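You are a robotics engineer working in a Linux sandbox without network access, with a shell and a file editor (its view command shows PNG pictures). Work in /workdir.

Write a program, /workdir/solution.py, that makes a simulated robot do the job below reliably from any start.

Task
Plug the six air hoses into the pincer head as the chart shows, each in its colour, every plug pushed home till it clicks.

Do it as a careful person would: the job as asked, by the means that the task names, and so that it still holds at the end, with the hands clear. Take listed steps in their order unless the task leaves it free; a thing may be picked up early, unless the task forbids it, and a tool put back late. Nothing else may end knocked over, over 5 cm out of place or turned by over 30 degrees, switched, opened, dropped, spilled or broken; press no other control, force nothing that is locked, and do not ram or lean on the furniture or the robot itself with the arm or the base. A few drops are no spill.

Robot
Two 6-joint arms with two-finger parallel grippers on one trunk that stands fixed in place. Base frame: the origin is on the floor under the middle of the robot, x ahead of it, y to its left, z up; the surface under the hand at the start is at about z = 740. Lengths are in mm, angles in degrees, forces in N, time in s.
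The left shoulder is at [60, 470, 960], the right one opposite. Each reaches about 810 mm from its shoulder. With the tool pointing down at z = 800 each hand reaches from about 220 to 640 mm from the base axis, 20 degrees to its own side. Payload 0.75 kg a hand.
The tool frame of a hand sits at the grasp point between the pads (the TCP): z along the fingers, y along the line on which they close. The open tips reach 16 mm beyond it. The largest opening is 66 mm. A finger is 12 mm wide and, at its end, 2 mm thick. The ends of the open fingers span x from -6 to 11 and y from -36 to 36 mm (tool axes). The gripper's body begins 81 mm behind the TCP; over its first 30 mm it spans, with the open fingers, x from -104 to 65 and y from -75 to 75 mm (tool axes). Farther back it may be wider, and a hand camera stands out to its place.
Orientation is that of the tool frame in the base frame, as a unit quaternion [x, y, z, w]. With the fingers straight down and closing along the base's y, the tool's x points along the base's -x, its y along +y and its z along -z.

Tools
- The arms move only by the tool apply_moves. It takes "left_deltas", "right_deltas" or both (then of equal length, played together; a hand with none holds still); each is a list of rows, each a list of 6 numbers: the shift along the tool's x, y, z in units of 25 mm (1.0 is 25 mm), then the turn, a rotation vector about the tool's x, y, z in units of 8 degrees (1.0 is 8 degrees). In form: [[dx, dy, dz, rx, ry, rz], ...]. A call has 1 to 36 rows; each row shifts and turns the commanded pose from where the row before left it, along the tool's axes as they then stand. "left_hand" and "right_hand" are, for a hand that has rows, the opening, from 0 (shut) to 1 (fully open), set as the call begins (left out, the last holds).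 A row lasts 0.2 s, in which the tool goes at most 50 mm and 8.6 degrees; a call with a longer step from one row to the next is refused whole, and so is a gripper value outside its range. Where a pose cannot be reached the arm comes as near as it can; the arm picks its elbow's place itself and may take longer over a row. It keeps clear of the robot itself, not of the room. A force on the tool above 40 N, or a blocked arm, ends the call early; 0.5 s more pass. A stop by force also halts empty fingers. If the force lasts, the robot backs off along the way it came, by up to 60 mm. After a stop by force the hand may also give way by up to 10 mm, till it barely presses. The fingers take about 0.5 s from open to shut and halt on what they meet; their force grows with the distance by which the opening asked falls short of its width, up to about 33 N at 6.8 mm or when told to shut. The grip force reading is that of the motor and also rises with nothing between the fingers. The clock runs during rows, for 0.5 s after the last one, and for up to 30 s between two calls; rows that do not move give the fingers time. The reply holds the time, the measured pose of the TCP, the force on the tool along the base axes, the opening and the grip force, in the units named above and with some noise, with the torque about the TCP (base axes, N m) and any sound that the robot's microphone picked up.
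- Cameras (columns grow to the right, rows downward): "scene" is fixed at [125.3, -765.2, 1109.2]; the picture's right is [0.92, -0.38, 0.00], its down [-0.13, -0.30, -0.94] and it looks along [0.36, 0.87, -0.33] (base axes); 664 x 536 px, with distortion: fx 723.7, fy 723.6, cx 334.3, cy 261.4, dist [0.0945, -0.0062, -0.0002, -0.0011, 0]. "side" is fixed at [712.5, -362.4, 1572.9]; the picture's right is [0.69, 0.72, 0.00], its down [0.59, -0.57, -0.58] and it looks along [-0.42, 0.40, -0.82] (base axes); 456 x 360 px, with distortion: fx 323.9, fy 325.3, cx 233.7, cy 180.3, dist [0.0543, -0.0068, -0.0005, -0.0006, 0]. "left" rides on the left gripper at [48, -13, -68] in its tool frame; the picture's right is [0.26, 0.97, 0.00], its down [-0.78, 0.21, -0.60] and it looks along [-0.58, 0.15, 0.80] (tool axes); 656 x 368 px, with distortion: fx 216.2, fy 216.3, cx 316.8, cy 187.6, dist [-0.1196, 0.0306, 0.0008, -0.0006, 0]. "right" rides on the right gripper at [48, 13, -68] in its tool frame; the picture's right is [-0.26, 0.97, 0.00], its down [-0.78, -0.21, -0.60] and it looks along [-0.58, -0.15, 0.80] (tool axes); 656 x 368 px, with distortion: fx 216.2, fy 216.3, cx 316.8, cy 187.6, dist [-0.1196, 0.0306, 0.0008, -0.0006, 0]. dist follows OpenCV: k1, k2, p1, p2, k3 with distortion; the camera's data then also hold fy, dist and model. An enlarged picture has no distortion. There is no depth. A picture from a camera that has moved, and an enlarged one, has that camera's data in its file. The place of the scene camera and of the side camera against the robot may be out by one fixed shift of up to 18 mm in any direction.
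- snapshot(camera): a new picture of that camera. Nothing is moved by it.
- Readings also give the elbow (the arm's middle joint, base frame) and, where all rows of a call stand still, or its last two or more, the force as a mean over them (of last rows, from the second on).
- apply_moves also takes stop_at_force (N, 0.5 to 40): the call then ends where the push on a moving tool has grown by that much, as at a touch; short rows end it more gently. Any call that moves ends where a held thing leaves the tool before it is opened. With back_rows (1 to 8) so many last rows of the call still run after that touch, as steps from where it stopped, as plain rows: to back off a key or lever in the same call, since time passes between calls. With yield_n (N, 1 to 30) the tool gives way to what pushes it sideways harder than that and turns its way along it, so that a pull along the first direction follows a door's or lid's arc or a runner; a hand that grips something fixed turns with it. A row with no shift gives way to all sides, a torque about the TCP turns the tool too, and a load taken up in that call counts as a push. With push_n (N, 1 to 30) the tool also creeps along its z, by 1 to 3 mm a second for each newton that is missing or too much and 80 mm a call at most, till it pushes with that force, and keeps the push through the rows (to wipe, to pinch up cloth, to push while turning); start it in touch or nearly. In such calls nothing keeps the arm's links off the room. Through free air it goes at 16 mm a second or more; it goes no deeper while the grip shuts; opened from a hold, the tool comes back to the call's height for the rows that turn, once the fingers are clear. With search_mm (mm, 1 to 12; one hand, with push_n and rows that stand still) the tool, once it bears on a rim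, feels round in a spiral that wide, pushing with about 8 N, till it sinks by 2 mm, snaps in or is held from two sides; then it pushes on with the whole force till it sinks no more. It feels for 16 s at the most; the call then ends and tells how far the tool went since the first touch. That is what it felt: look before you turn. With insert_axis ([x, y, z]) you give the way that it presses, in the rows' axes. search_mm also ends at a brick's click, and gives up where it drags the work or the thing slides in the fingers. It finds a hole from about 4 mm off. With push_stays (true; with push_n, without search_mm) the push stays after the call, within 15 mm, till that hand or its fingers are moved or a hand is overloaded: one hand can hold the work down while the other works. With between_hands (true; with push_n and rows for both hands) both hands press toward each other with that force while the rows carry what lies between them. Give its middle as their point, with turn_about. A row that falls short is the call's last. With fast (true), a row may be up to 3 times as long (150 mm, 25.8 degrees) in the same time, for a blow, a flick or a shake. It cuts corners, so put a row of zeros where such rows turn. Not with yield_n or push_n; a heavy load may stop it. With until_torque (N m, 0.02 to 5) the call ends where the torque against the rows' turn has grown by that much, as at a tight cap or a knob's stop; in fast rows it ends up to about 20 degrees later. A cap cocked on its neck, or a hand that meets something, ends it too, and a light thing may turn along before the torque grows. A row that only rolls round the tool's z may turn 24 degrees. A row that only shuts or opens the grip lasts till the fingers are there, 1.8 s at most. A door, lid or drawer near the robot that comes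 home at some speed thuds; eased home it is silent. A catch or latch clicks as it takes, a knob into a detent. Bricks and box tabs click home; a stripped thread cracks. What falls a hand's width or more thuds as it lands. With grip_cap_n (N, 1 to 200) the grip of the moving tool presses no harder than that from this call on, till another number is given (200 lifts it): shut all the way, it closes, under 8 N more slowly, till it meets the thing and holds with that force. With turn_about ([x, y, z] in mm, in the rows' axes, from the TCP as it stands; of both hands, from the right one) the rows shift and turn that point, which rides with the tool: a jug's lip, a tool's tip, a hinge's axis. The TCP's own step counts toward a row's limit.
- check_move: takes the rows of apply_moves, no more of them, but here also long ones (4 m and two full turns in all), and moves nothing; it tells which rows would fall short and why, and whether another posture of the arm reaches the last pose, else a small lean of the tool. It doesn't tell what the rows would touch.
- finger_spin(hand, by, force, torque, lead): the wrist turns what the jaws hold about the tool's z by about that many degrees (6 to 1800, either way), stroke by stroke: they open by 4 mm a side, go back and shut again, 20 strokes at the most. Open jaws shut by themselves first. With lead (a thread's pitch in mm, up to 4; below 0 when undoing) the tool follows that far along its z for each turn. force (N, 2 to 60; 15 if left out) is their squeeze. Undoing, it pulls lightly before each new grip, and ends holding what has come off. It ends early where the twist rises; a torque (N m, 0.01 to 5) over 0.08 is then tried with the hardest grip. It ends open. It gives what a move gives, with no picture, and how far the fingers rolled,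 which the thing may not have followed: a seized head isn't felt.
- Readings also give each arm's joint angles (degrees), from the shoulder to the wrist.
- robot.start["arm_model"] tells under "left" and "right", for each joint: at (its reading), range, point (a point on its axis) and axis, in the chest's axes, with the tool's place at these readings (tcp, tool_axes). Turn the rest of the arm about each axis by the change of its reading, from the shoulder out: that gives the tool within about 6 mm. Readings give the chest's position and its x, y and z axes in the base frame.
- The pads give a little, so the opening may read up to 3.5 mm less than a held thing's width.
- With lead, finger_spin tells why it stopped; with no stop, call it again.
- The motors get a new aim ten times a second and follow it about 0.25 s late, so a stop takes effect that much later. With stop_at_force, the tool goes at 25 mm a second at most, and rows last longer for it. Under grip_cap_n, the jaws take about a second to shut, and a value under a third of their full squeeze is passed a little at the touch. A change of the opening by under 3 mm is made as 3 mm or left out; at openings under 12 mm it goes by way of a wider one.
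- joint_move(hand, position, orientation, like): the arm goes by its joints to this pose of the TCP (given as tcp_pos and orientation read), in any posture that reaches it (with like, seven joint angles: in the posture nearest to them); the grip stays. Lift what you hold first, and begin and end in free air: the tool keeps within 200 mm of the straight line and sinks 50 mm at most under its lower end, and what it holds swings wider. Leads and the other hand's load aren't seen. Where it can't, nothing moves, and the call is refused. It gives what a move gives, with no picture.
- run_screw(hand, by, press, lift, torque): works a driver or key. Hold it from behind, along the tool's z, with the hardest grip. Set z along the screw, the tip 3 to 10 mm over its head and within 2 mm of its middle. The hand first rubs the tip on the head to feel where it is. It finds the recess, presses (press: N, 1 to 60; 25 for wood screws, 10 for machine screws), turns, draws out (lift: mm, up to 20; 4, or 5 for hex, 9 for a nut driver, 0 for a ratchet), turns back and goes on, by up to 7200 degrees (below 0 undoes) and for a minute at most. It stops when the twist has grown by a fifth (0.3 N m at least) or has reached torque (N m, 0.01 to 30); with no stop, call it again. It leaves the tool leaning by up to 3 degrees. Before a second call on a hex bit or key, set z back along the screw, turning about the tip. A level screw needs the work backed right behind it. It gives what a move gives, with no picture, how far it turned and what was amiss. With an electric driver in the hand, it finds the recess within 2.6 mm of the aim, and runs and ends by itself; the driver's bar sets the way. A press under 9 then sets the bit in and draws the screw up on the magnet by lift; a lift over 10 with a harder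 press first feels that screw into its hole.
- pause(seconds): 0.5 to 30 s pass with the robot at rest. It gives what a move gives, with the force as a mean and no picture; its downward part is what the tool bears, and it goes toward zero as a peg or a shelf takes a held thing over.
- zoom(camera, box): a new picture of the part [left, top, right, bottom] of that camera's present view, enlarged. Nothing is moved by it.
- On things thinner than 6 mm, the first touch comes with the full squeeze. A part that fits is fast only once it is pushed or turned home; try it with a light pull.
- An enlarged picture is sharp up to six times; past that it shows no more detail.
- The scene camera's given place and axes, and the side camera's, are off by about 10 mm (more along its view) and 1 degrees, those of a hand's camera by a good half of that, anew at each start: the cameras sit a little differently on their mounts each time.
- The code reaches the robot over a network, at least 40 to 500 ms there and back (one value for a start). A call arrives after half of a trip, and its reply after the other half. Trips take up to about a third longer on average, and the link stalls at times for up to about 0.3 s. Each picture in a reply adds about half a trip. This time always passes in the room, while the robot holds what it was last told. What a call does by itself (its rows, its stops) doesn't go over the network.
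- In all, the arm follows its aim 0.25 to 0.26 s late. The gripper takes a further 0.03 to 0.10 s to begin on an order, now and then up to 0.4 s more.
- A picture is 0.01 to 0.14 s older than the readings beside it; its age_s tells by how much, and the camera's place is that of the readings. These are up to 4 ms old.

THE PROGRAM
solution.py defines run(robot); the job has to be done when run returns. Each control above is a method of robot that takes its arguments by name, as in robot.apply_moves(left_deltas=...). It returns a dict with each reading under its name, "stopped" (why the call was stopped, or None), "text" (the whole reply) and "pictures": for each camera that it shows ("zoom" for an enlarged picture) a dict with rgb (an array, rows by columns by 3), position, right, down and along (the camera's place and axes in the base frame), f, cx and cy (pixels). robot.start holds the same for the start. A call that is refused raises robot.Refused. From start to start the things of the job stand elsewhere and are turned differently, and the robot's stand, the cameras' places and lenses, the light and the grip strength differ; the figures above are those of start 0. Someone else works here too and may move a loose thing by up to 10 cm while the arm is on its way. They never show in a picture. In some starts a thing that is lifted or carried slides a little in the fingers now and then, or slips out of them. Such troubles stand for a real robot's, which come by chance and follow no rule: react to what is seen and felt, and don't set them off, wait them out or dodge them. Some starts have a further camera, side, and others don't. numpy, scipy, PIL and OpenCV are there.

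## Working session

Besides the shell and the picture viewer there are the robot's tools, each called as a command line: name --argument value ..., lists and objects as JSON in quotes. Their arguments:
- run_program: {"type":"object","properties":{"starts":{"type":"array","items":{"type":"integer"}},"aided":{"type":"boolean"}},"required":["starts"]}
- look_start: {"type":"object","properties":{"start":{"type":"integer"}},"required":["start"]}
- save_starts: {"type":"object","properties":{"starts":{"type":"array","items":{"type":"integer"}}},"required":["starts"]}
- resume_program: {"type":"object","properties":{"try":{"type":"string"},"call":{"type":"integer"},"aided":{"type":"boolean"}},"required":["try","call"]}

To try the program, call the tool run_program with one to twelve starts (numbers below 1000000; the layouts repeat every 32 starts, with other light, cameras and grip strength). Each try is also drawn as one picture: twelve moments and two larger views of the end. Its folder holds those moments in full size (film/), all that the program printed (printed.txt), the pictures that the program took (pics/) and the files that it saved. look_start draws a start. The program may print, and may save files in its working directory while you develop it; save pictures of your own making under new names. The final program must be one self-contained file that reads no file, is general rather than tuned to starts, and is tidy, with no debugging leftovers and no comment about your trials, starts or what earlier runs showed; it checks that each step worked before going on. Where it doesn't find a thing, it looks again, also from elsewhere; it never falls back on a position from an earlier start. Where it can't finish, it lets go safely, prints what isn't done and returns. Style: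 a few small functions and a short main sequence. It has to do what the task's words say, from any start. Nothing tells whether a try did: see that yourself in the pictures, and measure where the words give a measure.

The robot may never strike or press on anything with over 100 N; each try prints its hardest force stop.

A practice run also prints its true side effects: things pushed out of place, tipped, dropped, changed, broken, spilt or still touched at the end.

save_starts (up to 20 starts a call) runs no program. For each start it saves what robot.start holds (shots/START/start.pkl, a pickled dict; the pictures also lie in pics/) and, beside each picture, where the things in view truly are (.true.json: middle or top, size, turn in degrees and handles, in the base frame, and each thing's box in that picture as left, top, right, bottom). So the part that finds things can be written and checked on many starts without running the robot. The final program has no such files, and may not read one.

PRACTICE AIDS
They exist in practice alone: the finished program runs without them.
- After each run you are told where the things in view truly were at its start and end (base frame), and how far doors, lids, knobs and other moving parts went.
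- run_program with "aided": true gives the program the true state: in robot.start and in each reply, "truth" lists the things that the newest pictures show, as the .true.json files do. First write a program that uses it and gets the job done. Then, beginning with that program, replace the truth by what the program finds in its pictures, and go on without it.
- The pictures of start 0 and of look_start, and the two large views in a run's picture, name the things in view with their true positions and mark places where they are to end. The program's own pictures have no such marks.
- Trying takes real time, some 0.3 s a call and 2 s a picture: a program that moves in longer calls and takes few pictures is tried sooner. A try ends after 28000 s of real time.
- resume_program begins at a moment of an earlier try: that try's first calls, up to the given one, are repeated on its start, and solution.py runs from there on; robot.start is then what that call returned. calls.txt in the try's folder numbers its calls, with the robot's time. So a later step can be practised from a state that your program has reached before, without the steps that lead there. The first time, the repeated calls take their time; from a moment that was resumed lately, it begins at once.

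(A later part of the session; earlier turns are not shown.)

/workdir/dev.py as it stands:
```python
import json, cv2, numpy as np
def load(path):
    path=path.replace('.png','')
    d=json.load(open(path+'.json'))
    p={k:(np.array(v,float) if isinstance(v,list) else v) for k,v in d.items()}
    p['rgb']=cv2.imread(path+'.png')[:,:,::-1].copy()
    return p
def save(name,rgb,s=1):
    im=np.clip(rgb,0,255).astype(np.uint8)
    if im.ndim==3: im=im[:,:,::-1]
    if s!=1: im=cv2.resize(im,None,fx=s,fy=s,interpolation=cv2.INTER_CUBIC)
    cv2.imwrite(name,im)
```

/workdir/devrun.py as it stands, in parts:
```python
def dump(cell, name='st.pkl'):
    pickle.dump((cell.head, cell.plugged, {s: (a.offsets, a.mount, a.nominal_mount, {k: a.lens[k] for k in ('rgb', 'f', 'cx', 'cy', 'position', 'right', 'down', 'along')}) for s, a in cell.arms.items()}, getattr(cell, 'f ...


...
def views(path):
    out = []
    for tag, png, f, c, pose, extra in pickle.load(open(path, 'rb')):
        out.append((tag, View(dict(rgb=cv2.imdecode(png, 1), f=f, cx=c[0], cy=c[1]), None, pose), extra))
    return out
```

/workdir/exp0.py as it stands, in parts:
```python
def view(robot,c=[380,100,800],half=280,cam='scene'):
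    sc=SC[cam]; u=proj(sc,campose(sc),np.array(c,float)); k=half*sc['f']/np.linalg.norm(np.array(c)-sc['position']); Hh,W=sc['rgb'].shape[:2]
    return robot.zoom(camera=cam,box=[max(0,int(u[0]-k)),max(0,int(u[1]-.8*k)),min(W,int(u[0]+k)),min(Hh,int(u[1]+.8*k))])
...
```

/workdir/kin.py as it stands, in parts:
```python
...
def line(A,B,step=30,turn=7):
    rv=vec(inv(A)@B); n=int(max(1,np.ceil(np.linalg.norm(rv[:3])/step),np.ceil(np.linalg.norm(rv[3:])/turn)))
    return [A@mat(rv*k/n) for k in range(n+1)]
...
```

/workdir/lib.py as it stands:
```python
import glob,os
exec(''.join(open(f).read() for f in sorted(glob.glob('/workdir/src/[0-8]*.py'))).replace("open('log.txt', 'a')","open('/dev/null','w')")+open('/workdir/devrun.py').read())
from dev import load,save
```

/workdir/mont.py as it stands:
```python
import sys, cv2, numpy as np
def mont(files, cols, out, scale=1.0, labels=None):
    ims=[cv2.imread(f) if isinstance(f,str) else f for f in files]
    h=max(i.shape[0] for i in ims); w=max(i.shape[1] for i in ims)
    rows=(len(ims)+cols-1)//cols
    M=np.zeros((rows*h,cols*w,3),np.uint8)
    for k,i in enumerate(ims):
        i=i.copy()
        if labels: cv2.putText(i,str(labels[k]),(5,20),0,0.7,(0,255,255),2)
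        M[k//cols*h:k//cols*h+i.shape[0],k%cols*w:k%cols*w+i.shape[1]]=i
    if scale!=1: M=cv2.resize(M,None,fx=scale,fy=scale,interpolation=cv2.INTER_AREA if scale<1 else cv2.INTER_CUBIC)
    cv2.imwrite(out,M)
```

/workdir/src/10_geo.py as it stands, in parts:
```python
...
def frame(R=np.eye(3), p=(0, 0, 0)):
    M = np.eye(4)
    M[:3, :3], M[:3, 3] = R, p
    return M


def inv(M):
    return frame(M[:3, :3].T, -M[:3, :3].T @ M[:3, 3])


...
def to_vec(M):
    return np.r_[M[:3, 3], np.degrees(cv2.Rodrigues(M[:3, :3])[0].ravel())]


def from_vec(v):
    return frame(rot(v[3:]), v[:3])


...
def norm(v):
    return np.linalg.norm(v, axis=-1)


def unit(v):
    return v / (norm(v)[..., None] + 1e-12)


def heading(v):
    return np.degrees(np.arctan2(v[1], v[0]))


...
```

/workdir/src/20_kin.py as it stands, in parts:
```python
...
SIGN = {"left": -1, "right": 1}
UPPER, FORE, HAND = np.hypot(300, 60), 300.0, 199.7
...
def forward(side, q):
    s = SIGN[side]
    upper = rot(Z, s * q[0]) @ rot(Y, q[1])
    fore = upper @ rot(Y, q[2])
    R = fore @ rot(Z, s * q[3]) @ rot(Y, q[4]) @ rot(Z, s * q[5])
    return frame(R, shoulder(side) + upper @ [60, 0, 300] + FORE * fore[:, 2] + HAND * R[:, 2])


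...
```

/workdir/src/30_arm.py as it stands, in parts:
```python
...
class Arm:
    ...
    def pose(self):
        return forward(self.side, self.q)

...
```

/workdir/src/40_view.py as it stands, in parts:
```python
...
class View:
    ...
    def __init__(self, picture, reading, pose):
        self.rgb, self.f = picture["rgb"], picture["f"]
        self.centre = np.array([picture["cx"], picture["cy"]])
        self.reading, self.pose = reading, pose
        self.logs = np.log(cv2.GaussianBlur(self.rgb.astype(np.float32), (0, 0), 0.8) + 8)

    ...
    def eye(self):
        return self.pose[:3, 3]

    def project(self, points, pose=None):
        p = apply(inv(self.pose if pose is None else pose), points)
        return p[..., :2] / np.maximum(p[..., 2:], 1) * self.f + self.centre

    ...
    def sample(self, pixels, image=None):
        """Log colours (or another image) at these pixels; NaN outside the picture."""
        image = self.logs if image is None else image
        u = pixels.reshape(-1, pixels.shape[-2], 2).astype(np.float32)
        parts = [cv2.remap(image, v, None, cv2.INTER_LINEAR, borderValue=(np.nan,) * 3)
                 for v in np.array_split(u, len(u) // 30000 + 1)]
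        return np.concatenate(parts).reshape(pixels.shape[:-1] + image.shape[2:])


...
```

View /workdir/v/a.png

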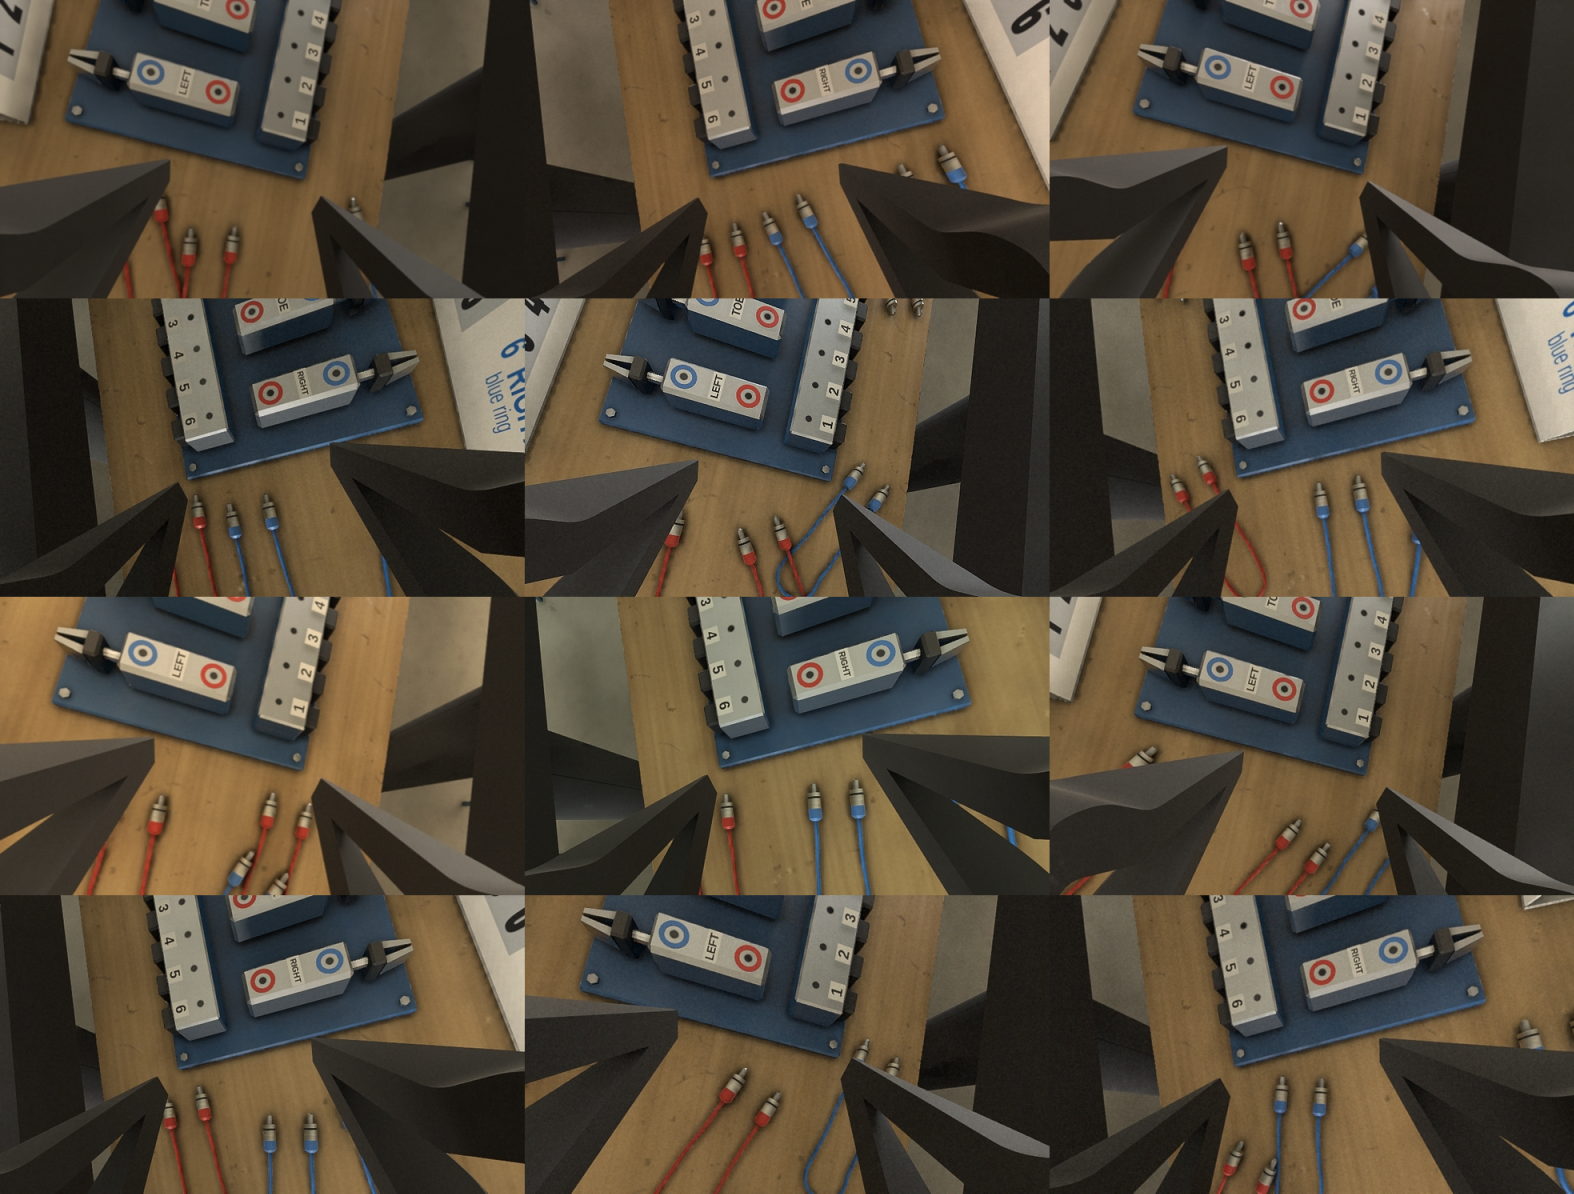

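```bash
cd /workdir; cat > t.py <<'E'
from lib import *
def grav(side,q):
    # lever of the hand's weight about each joint
    f=lambda q:(forward(side,q)[2,3]-110*forward(side,q)[2,2])
    g=lambda q:(forward(side,q)[2,3]-HAND*forward(side,q)[2,2])
    return np.array([(f(q+e)-f(q-e)+.5*(g(q+e)-g(q-e)))/2*57.3 for e in np.eye(6)])/np.array([1,700,500,100,100,100])
for d in sorted(glob.glob('runs/01[34]*')):
    S=pickle.load(open(d+'/sight.pkl','rb')); head,_,arms,_=pickle.load(open(d+'/st.pkl','rb')); out=[]
    for mode in ('base','grav','back','scale','sin','geo','lens'):
        rs=[];ps=[]
        for side in SIGN:
            D=[(r,c) for s,r,c in S if s==side]; G=[grav(side,r) for r,c in D]
            B=[np.sign(D[i][0]-D[i-1][0])*(i>0) for i in range(len(D))]
            def res(x):
                o=[]; H=head@from_vec(x[18:24]*(mode=='geo'))
                for (r,c),g,b in zip(D,G,B):
                    ex={'grav':g,'back':b,'scale':(r-[45,20,100,0,60,0])/50,'sin':np.sin(np.radians(r))}.get(mode,0)*x[12:18]
                    if mode=='lens': c=frame(c[:3,:3],c[:3,3]+c[:3,2]*x[12]*.01*c[2,3]/c[2,2])
                    o.append(to_vec(inv(forward(side,r+x[:6]+ex)@arms[side][2]@from_vec(x[6:12]))@H@c)*[1,1,1,4,4,4])
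                return np.r_[np.ravel(o),x[:12]/np.array([1,1,1,2,2,2,6,6,6,.8,.8,.8])*.3,x[12:18]*.3,x[18:]*.1]
            f=least_squares(res,np.zeros(24)); rs.append(np.sqrt(np.mean(f.fun[:-24]**2))); ps.append(f.x)
        out.append('%s %.2f %.2f'%(mode,*rs))
        if mode=='grav': gp=[p[12:18] for p in ps]
        if mode=='geo': hp=[p[18:] for p in ps]
    print(d[5:],' | '.join(out)); print('    ',*gp,*hp)
E
python3 t.py
```

```text
013_start21 base 0.56 0.45 | grav 0.56 0.43 | back 0.55 0.45 | scale 0.48 0.42 | sin 0.53 0.42 | geo 0.16 0.20 | lens 0.55 0.45
     [-0.  -0.1 -0.5  0.1 -0.1  0. ] [ 0.  -0.3 -0.1  0.   0.2  0. ] [ 0.3 -3.  -5.6  0.2 -0.   0.2] [ 0.5  1.7 -3.8 -0.2 -0.1 -0. ]
013_start6 base 0.33 0.38 | grav 0.32 0.34 | back 0.32 0.37 | scale 0.29 0.32 | sin 0.30 0.32 | geo 0.15 0.14 | lens 0.33 0.38
     [ 0.  -0.  -0.5 -0.   0.1  0. ] [ 0.  -0.3 -0.2  0.2  0.2  0. ] [ 0.4 -1.5 -2.3  0.1 -0.1  0. ] [ 0.   1.4 -5.8 -0.3  0.1 -0. ]
014_start1 base 0.71 1.02 | grav 0.68 1.00 | back 0.67 1.00 | scale 0.62 0.95 | sin 0.65 0.97 | geo 0.18 0.66 | lens 0.70 1.01
     [ 0.   0.6 -0.7  0.2 -0.1  0. ] [ 0.   0.9  0.3 -0.2  0.3  0. ] [-0.7  2.6  0.1 -0.3  0.6  0.3] [ 0.4 -1.   0.8 -0.1 -0.4  0.9]
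014_start2 base 0.23 0.24 | grav 0.21 0.21 | back 0.20 0.24 | scale 0.19 0.22 | sin 0.20 0.22 | geo 0.14 0.15 | lens 0.23 0.24
     [ 0.  -0.2 -0.4  0.1  0.1  0. ] [-0.  -0.2  0.2  0.2  0.1  0. ] [-0.  -0.5 -2.6  0.1  0.2  0.1] [-0.8  0.  -3.2 -0.3  0.1  0.1]
014_start4 base 0.17 0.20 | grav 0.15 0.20 | back 0.17 0.20 | scale 0.15 0.19 | sin 0.15 0.19 | geo 0.14 0.15 | lens 0.17 0.20
     [0.  0.  0.1 0.1 0.1 0. ] [ 0.   0.  -0.3  0.1  0.1  0. ] [-0.6  0.8 -1.6  0.2  0.2  0. ] [-0.5  0.6 -1.9 -0.   0.1  0. ]
014_start5 base 0.29 0.53 | grav 0.28 0.50 | back 0.28 0.49 | scale 0.28 0.44 | sin 0.28 0.46 | geo 0.27 0.16 | lens 0.29 0.52
     [-0.   0.1 -0.5  0.   0.3  0. ] [-0.   0.4  0.  -0.3 -0.3  0. ] [ 0.5 -0.2 -2.   0.   0.1  0.2] [ 1.8  1.5  2.4  0.  -0.7  0.3]
014_start7 base 0.29 0.48 | grav 0.25 0.46 | back 0.28 0.47 | scale 0.25 0.46 | sin 0.25 0.47 | geo 0.16 0.45 | lens 0.29 0.48
     [-0.   0.   0.2  0.3  0.1  0. ] [-0.  -0.1  0.8  0.2  0.   0. ] [-1.4  1.5 -2.5  0.2  0.4  0. ] [-0.6 -0.9 -2.3 -0.2  0.   0.2]
014_start8 base 0.51 0.59 | grav 0.50 0.57 | back 0.47 0.57 | scale 0.48 0.54 | sin 0.48 0.49 | geo 0.15 0.17 | lens 0.51 0.59
     [-0.  -0.3  0.4 -0.2 -0.3  0. ] [ 0.  -0.4  0.1 -0.  -0.3  0. ] [ 1.7 -2.2  0.4  0.  -0.5 -0. ] [ 0.7  2.2 -3.5 -0.3 -0.5  0.2]
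```

```bash
cd /workdir; cat > t.py <<'E'
from lib import *
np.set_printoptions(precision=2)
for d in sorted(glob.glob('runs/01[34]*')):
    S=pickle.load(open(d+'/sight.pkl','rb')); head,_,arms,_=pickle.load(open(d+'/st.pkl','rb')); out=[]
    for side in SIGN:
        D=[(r,c) for s,r,c in S if s==side]
        def res(x,sc):
            o=[]; H=head@from_vec(x[12:18])
            for (r,c) in D:
                c=frame(c[:3,:3],c[:3,3]*(1+sc*x[18]/100))
                o.append(to_vec(inv(forward(side,r+x[:6])@arms[side][2]@from_vec(x[6:12]))@H@c)*[1,1,1,4,4,4])
            return np.r_[np.ravel(o),x[:12]/np.array([1,1,1,2,2,2,6,6,6,.8,.8,.8])*.15,x[12:18]*.15/np.array([10,10,5,.5,.5,2]),x[18]*.1]
        f=least_squares(res,np.zeros(19),args=(0,),loss='soft_l1',f_scale=.3); g=least_squares(res,np.zeros(19),args=(1,),loss='soft_l1',f_scale=.3)
        e=abs(f.fun[:-19]).reshape(-1,6).max(1); cov=np.sqrt(np.diag(np.linalg.inv(f.jac.T@f.jac)))*.15
        print(d[9:],side[0],'z %.1f'%(head@from_vec(f.x[12:18]))[2,3],'tilt',f.x[15:17],'mount',f.x[6:9].round(1),'+-',cov[6:9].round(1),'scale %.2f'%g.x[18],g.x[6:9].round(1),'worst',np.sort(e)[-3:].round(1))
E
python3 t.py
```

```text
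start21 l z 776.3 tilt [0.29 0.04] mount [ 4.9 -0.2 -9.7] +- [0.8 0.1 0.2] scale 0.64 [  4.9   0.  -10.6] worst [0.2 0.4 0.4]
start21 r z 780.2 tilt [-0.24 -0.04] mount [-1.4  1.4 16.7] +- [0.5 0.1 0.1] scale -0.92 [-1.3  0.9 17.9] worst [0.4 0.4 0.9]
start6 l z 782.4 tilt [ 0.1  -0.15] mount [ 1.5 -1.5 -7.6] +- [0.7 0.1 0.1] scale -0.22 [ 1.5 -1.6 -7.2] worst [0.3 0.5 0.6]
start6 r z 778.5 tilt [-0.35  0.1 ] mount [-2.2 -1.2  8.2] +- [0.6 0.1 0.1] scale 0.20 [-2.2 -1.1  7.9] worst [0.3 0.3 0.3]
start1 l z 781.4 tilt [-0.27  0.57] mount [ 2.3 -5.1  1.7] +- [0.7 0.1 0.1] scale 0.10 [ 2.3 -5.   1.6] worst [0.5 0.5 0.6]
start1 r z 784.8 tilt [ 0.05 -0.47] mount [ 2.2 -5.7 -3.5] +- [0.7 0.1 0.2] scale -0.03 [ 2.2 -5.7 -3.4] worst [0.2 0.6 3.5]
start2 l z 780.3 tilt [0.1 0.2] mount [ 1.5  2.7 -4.4] +- [0.7 0.1 0.1] scale 0.11 [ 1.4  2.7 -4.5] worst [0.3 0.4 0.4]
start2 r z 780.1 tilt [-0.31  0.1 ] mount [-1.3  1.7  2.7] +- [0.6 0.1 0.1] scale -0.05 [-1.3  1.7  2.8] worst [0.3 0.4 0.4]
start4 l z 780.4 tilt [0.16 0.18] mount [ 2.7 -3.  -2.3] +- [0.7 0.1 0.1] scale 0.11 [ 2.7 -3.  -2.5] worst [0.3 0.4 0.4]
start4 r z 779.6 tilt [-0.03  0.16] mount [-2.4 -2.2  3. ] +- [0.6 0.1 0.1] scale 0.15 [-2.4 -2.1  2.7] worst [0.3 0.4 0.5]
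start5 l z 781.4 tilt [0.05 0.17] mount [ 4.5  0.4 10.3] +- [0.6 0.1 0.1] scale -0.50 [ 4.5  0.2 11.1] worst [0.4 0.8 1.1]
start5 r z 787.1 tilt [ 0.05 -0.74] mount [-4.8  3.5  4.3] +- [0.6 0.1 0.2] scale -0.09 [-4.8  3.4  4.5] worst [0.3 0.4 0.4]
start7 l z 778.6 tilt [0.23 0.41] mount [-6.3 -2.  -1.5] +- [0.7 0.1 0.1] scale -0.10 [-6.3 -2.1 -1.3] worst [0.3 0.4 0.7]
start7 r z 780.4 tilt [-0.11 -0.05] mount [5.  1.6 4.5] +- [0.6 0.1 0.1] scale 0.09 [5.  1.7 4.4] worst [0.5 1.9 2.2]
start8 l z 785.8 tilt [-0.01 -0.56] mount [ 3.5  7.8 14.1] +- [0.4 0.1 0.1] scale -0.10 [ 3.5  7.8 14.3] worst [0.4 0.4 0.4]
start8 r z 781.4 tilt [-0.3  -0.44] mount [-0.2 -0.1  6.9] +- [0.6 0.1 0.1] scale 0.59 [-0.3  0.2  6. ] worst [0.4 0.4 0.5]
```

```bash
cd /workdir; cat > t.py <<'E'
from lib import *
from mont import mont
I=[v.rgb[30:330,170:490,::-1] for f in sorted(glob.glob('runs/014*/views.pkl')) for t,v,e in views(f) if t=='near']
print(len(I)); mont(I[::2],5,'v/a.png',.95)
E
python3 t.py
```

```text
24
```

View /workdir/v/a.png

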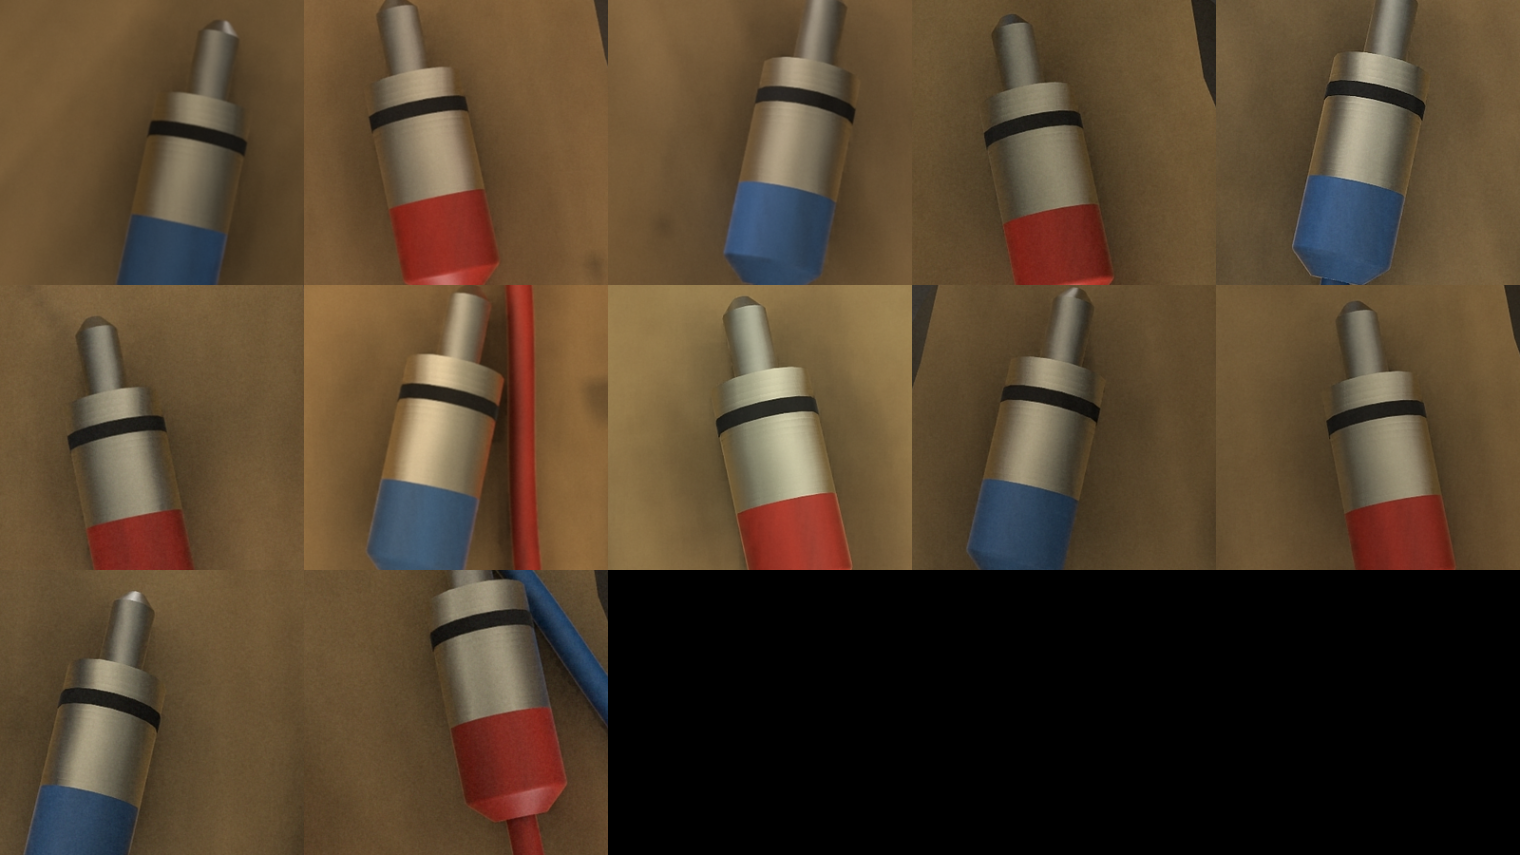

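```bash
cd /workdir; cat > src/50_plug.py <<'E'


# ---------------------------------------------------------------- plugs

TINT = {"red": np.array([1.0, -0.7, -0.3]), "blue": np.array([-0.8, -0.1, 0.9])}
TIP, SHOULDER, RADIUS = 21.0, 9.0, 7.0
HUE, DARK, ANY = range(3)


def plug_edges(D=dict(col=-9, r0=3, r1=5, front=9, rs=7, rr=7, rm=7, rp=3, ch=-18, cone=19)):
    """Edges of a plug: along its axis, radius, place across it, outward step (along, radial), kind."""
    edges = []
    for t in np.linspace(-0.8, 0.8, 7):
        edges += [(D['col'], D['rs'], t, 1, 0, HUE), (D['r0'], D['rr'], t, -1, 0, DARK), (D['r1'], D['rr'], t, 1, 0, DARK), (D['front'], D['rm'], t, 1, 0, ANY)]
    for t in (-1, 1):
        edges += [(s, D['rs'], t, 0, 1, HUE) for s in (-16.5, -15, -13.5, -12, -10.5)]
        edges += [(s, D['rs'] + s - D['ch'], t, -0.7, 0.7, HUE) for s in (-19, -20)]
        edges += [(s, D['rr'], t, 0, 1, DARK) for s in (3.7, 4.3)] + [(s, D['rm'], t, 0, 1, ANY) for s in (6, 7, 8)]
        edges += [(s, D['rp'], t, 0, 1, ANY) for s in (12, 14, 16, 18)] + [(20, D['rp'] - (20 - D['cone']), t, 0.7, 0.7, ANY)]
    return np.array(edges, float)


def on_plug(eye, centre, axis, places):
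    """Points on the side of the plug that faces the eye, for many poses at once."""
    centre, axis = centre[..., None, :], axis[..., None, :]
    towards = eye - centre - ((eye - centre) * axis).sum(-1, keepdims=True) * axis
    s, r, t = places.T[:3, :, None]
    angle = np.arcsin(t) * (1 - 2 / np.pi * r / np.maximum(norm(towards)[..., None], 20))
    return centre + s * axis + r * (np.cos(angle) * unit(towards) + np.sin(angle) * np.cross(axis, unit(towards)))


def edge_strength(view, colour, centre, axis, width, edges=plug_edges(), light=None):
    """For each pose and edge, how clearly the picture shows it (about 0 to 1)."""
    step = np.c_[edges[:, 3:5], np.zeros(len(edges))] * width
    inner, outer = (view.sample(view.project(on_plug(view.eye, centre, axis, edges[:, :3] + k * step))) for k in (-1, 1))
    change = np.nan_to_num(inner - outer) / light
    return np.tanh(np.select([edges[:, 5] == HUE, edges[:, 5] == DARK],
                             [change @ TINT[colour] / 0.6, -change.mean(-1) / 0.6], norm(change) / 1.2))


def fit_plug(view, colour, centre, axis, spread, penalty, edges=plug_edges(), rounds=14):
    """Search round a guess for the pose whose edges show best. Gives centre, axis and a score."""
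    random = np.random.default_rng(0)
    around = view.sample(view.project(centre + random.uniform(-12, 12, (1, 200, 3))))
    light = np.nan_to_num(np.nanmean(np.r_[around.ravel(), 60]))
    mean, cov = np.r_[centre, axis], np.diag(np.square(np.repeat(spread, 3)))
    finest = max(0.25, 1.2 * norm(centre - view.eye) / view.f)
    for width in np.r_[np.geomspace(1.2, finest, rounds - 4), [finest] * 4]:
        poses = random.multivariate_normal(mean, cov, 500)
        poses[0] = mean
        poses[:, 3:] = unit(poses[:, 3:])
        scores = edge_strength(view, colour, poses[:, :3], poses[:, 3:], width, edges, light).mean(1)
        best = np.argsort(penalty(poses[:, :3], poses[:, 3:]) - scores)[:40]
        mean = poses[best].mean(0)
        cov = 0.25 * cov + 0.9 * np.cov(poses[best].T)
    return mean[:3], unit(mean[3:]), scores[best].mean(), light
E
sed -i 's/self.logs = np.log(cv2.GaussianBlur(self.rgb.astype(np.float32), (0, 0), 0.8) + 8)/self.smooth = cv2.GaussianBlur(self.rgb.astype(np.float32), (0, 0), 0.8)/; s/self.logs if/self.smooth if/; s/"""Log colours (or/"""Colours (or/' src/40_view.py
cat >> devrun.py <<'E'


def draw(view, c, d, im=None, col=(0, 255, 0)):
    im = view.rgb.copy() if im is None else im
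    for u in view.project(on_plug(view.eye, c, d, plug_edges())): cv2.circle(im, tuple((u * 16).astype(int)), 14, col, -1, 16, 4)
    return im
E
cat > t.py <<'E'
from lib import *
from mont import mont
import time
np.set_printoptions(precision=2)
V=[(f[9:16],v,e[0]) for f in sorted(glob.glob('runs/014*/views.pkl')) for t,v,e in views(f) if t=='near']
R=[];I=[];t0=time.time()
for n,v,t in V:
    c=np.array(t['centre']); y=np.radians(t['yaw']); d=np.array([np.sin(y),-np.cos(y),0]); d*=np.sign(d@v.pose[:3,1]*-1)
    col=t['name'].split()[0]
    best=max((fit_plug(v,col,c,d,(4,.1),lambda c,d:0,rounds=r) for r in (18,22)),key=lambda r:r[2]); c1,d1,s,l=best
    print(n,col,c1-c,np.degrees(d1[2]).round(1),round(heading(d1)-heading(d),1),round(s,2)); R.append((v,col,c1,d1,l)); I.append(draw(v,c1,d1)[10:340,170:490,::-1])
print(time.time()-t0); pickle.dump(R,open('v/R.pkl','wb')); mont(I[:10],5,'v/a.png',.95)
E
python3 t.py
```

```text
start1/ blue [-7.03 -0.41 -6.9 ] -4.1 -1.2 0.46
start1/ red [ -7.08  -0.54 -10.39] 0.1 -13.7 0.45
start1/ red [-4.76  0.87 -5.79] -5.3 1.8 0.45
start1/ blue [-5.36  0.22 -5.44] -4.7 -0.5 0.5
start2/ blue [-6.34  0.5  -3.99] -3.6 -0.9 0.5
start2/ red [-5.76 -1.03 -5.14] -2.0 1.7 0.45
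start2/ red [-3.32  0.99 -3.05] -3.6 1.3 0.48
start2/ blue [-3.83  1.49 -2.56] -3.9 0.0 0.5
start4/ blue [-2.37 -4.75 -5.56] -3.2 -0.8 0.5
start4/ red [-1.12 -6.2  -6.45] -3.0 -0.5 0.47
start4/ red [-4.87 -4.12 -5.59] -5.6 0.7 0.46
start4/ blue [-6.15 -4.9  -8.89] 2.4 -1.0 0.48
start5/ blue [ 0.5  -2.95 -4.84] 1.1 -0.5 0.52
start5/ red [-0.59 -4.38 -6.26] 3.0 -3.5 0.44
start5/ red [ 0.67 -1.91 -1.81] -4.1 0.8 0.45
start5/ blue [ 1.48 -1.14 -0.03] -4.1 -0.5 0.48
start7/ blue [ 2.41 -0.82 -6.61] -3.2 -1.4 0.49
start7/ red [ 2.68 -1.29 -6.49] -6.1 -2.8 0.43
start7/ red [ 1.34 -1.23 -5.16] -2.7 0.7 0.45
start7/ blue [ 1.03 -1.91 -4.24] -6.8 0.1 0.49
start8/ blue [ 7.13  1.1  -0.68] -5.5 -0.9 0.46
start8/ red [ 7.27 -0.15 -0.48] -1.9 0.8 0.45
start8/ red [ 7.94  0.77 -0.54] -4.7 0.0 0.48
start8/ blue [8.5  0.95 0.84] -5.2 -0.1 0.4
8.131913661956787
```

View /workdir/v/a.png

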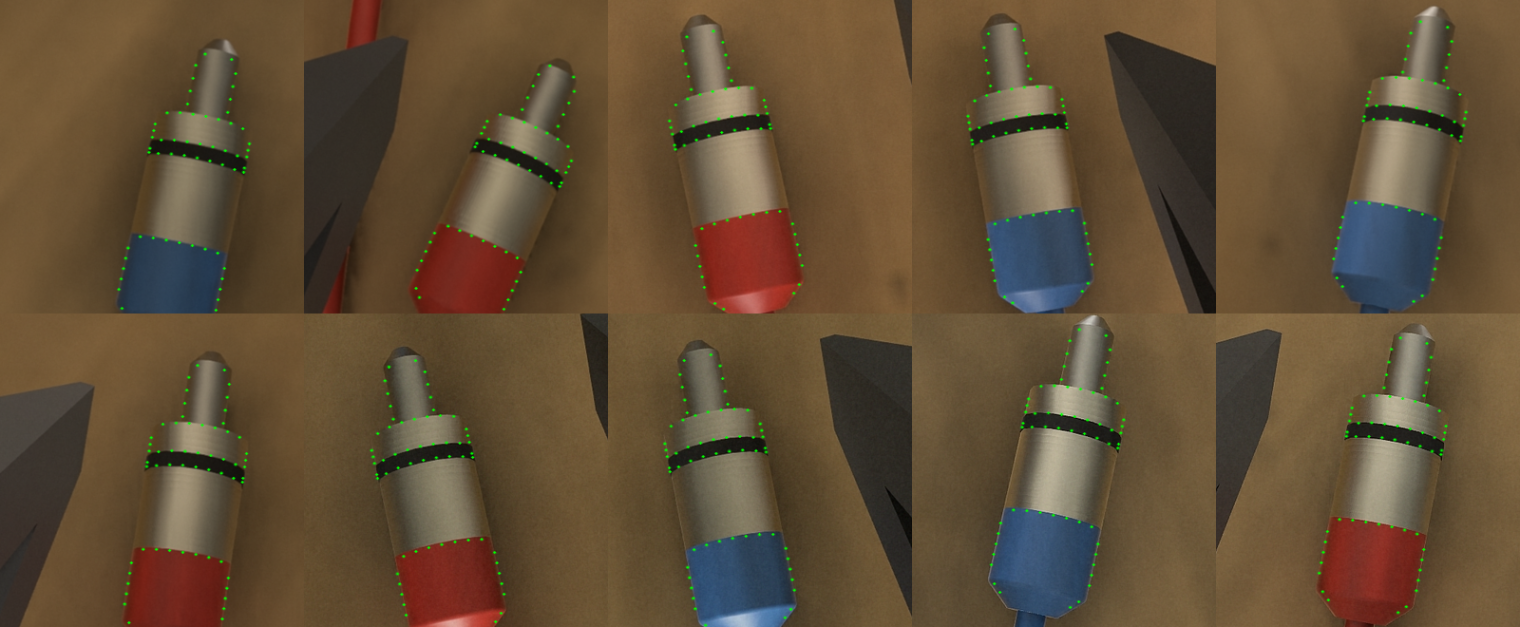

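```bash
cd /workdir; cat > t.py <<'E'
from lib import *
np.set_printoptions(precision=2)
R=pickle.load(open('v/R.pkl','rb')) if 0 else None
V=[(v,e[0]) for f in sorted(glob.glob('runs/014*/views.pkl')) for t,v,e in views(f) if t=='near']
A=[]
for v,t in V:
    c=np.array(t['centre']); y=np.radians(t['yaw']); d=np.array([np.sin(y),-np.cos(y),0]); d*=np.sign(d@v.pose[:3,1]*-1)
    col=t['name'].split()[0]
    c1,d1,s,l=max((fit_plug(v,col,c,d,(4,.05),lambda c,d:(d[:,2]/.02)**2*.05,rounds=r) for r in (18,22)),key=lambda r:r[2])
    d1[2]=0; d1=unit(d1)
    # view plane through the axis
    u=v.eye-c1; w=unit(np.cross(d1,u)); n=np.cross(w,d1)
    S,Wd=np.meshgrid(np.arange(26,-26,-.05),np.arange(-10,10,.05),indexing='ij')
    im=v.sample(v.project(c1+S[...,None]*d1+Wd[...,None]*w))/l
    # the surface
    r=6.95; hgt=np.sqrt(np.clip(r*r-Wd**2,0,None))
    im2=v.sample(v.project(c1+S[...,None]*d1+Wd[...,None]*w+hgt[...,None]*n))/l
    A.append((col,im,im2,np.degrees(np.arcsin(unit(u)@d1)),norm(u)))
print([round(a[3]) for a in A],[round(a[4]) for a in A])
o=[]
for k in (1,2):
  for col in ('red','blue'):
    im=np.nan_to_num(np.nanmean([a[k] for a in A if a[0]==col and abs(a[3]+19)<4],0))*110; im=np.ascontiguousarray(im.clip(0,255).astype(np.uint8))
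    for s in range(-24,26,2): cv2.line(im,(0,(26-s)*20),(25,(26-s)*20),(255,255,0)); cv2.putText(im,str(s),(27,(26-s)*20+4),0,.4,(255,255,0))
    for s in range(-9,10): cv2.line(im,((s+10)*20,0),((s+10)*20,10+10*(s%5==0)),(255,255,0))
    o.append(im)
save('v/a.png',np.hstack(o))
E
python3 t.py 2>&1 | grep -v -i warn
```

```text
  im=np.nan_to_num(np.nanmean([a[k] for a in A if a[0]==col and abs(a[3]+19)<4],0))*110; im=np.ascontiguousarray(im.clip(0,255).astype(np.uint8))
[-6, -7, -7, -7, -12, -11, -10, -11, -10, -8, -8, -5, -8, -14, -9, -11, -9, -8, -10, -11, -12, -10, -10, -14] [142, 141, 149, 136, 150, 135, 136, 129, 146, 136, 140, 136, 128, 125, 136, 124, 145, 139, 139, 130, 125, 119, 133, 127]
```

View /workdir/v/a.png

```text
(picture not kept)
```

```bash
cd /workdir; sed -i 's/abs(a\[3\]+19)<4/abs(a[3]+9)<3.5/' t.py; python3 t.py >/dev/null 2>&1
```

```text
(no output)
```

View /workdir/v/a.png

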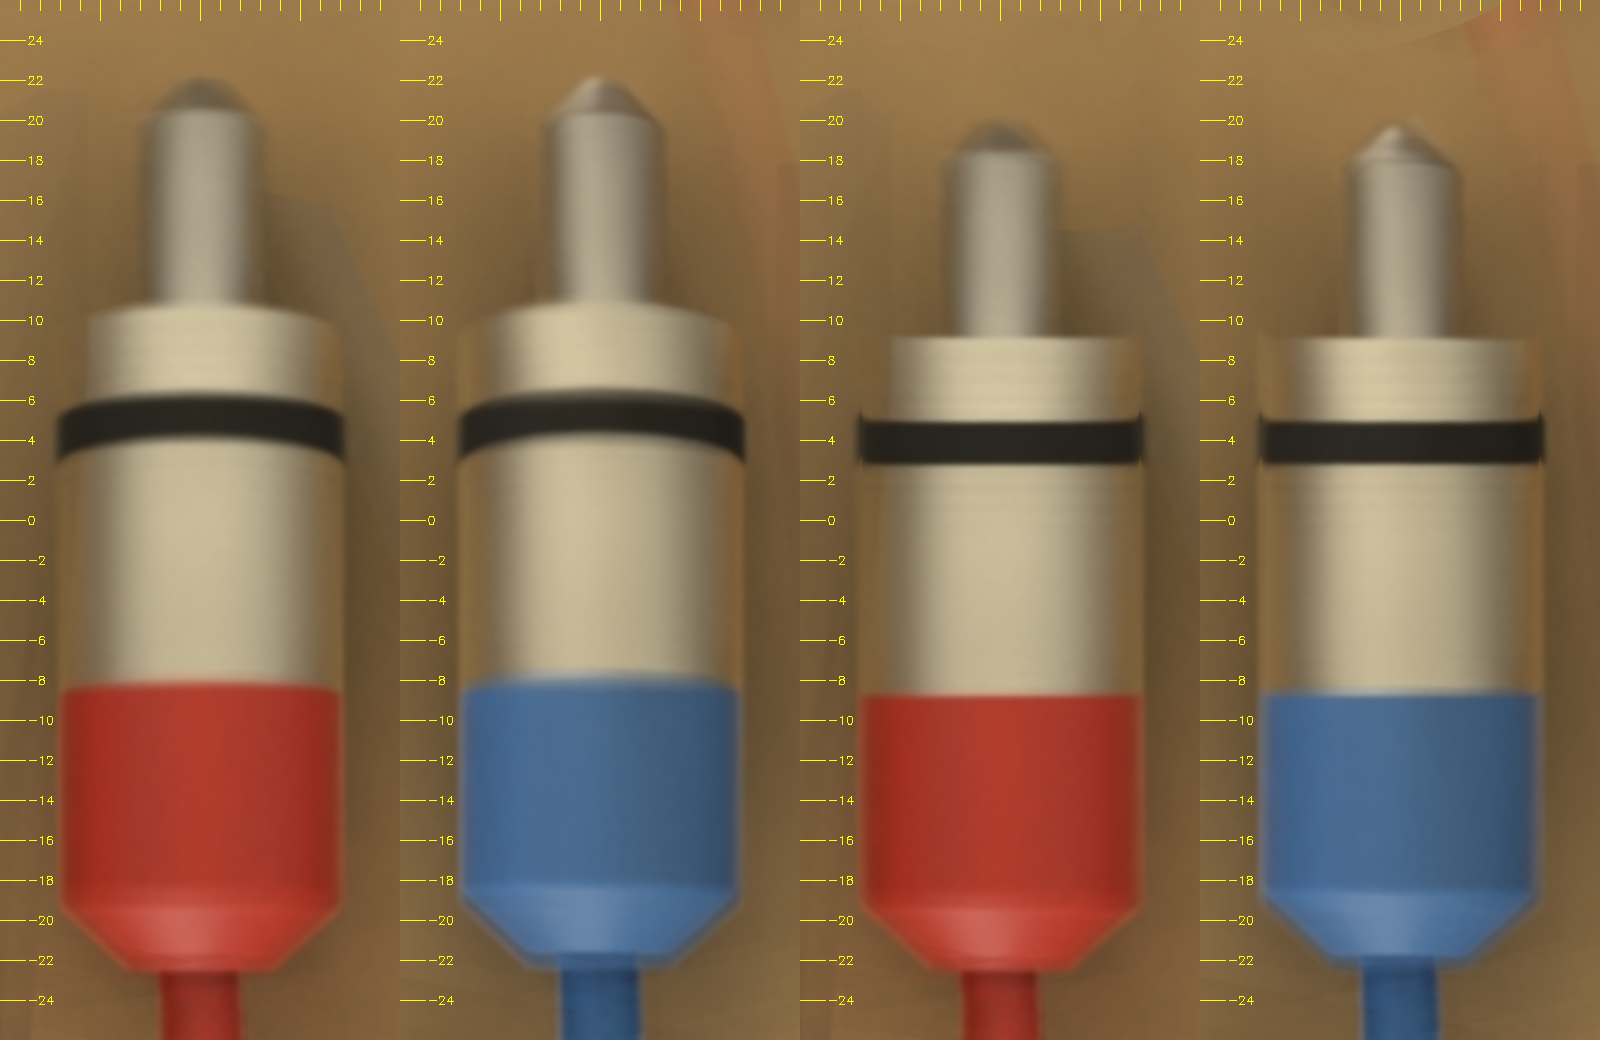

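```bash
cd /workdir; sed -i "s/dict(col=-9, r0=3, r1=5, front=9, rs=7, rr=7, rm=7, rp=3,/dict(col=-8, r0=3, r1=5, front=9, rs=6.8, rr=6.85, rm=6.8, rp=2.95,/" src/50_plug.py; cat > t.py <<'E'
from lib import *
np.set_printoptions(precision=2)
V=[(f[9:16],v,e[0]) for f in sorted(glob.glob('runs/014*/views.pkl')) for t,v,e in views(f) if t=='near']
R=[]
for n,v,t in V:
    c=np.array(t['centre']); y=np.radians(t['yaw']); d=np.array([np.sin(y),-np.cos(y),0]); d*=np.sign(d@v.pose[:3,1]*-1)
    col=t['name'].split()[0]; head=pickle.load(open('runs/014_'+n+'st.pkl','rb'))[0]
    c1,d1,s,l=max((fit_plug(v,col,c,d,(4,.1),lambda c,d:0,rounds=r) for r in (18,22)),key=lambda r:r[2])
    R.append((v,col,c1,d1,l,c1[2]-head[2,3],np.degrees(d1[2]),s))
print(np.array([r[5:] for r in R]).T)
D=plug_edges.__defaults__[0]
for k in D:
    xs=np.arange(-.6,.61,.05); sc=[np.mean([edge_strength(v,col,c[None],d[None],.25,plug_edges({**D,k:D[k]+x}),l).mean() for v,col,c,d,l,*_ in R]) for x in xs]
    print(k,round(D[k]+xs[np.argmax(sc)],2),end='; ')
E
python3 t.py
```

```text
[[-36.08 -38.21 -36.34 -36.06 -36.5  -36.28 -36.21 -35.93 -36.03 -35.85 -36.23 -37.31 -36.7  -36.33 -35.55 -34.   -36.41 -36.8  -35.96 -35.66 -36.11 -34.26 -35.77 -35.35]
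 [  1.65  -1.73  -0.35  -0.46   1.65   1.53  -0.04   0.09   1.66   1.52   1.44   3.14  -0.16   0.78  -0.21   0.23   0.88  -0.41  -0.07   0.38   2.66   0.1    0.1   -0.14]
 [  0.53   0.52   0.54   0.59   0.59   0.53   0.59   0.62   0.59   0.56   0.55   0.54   0.58   0.5    0.57   0.6    0.57   0.51   0.56   0.59   0.51   0.53   0.58   0.47]]
col -8.05; r0 2.95; r1 5.0; front 9.05; rs 6.75; rr 6.85; rm 6.8; rp 2.35; ch -18.0; cone 18.95; 
```

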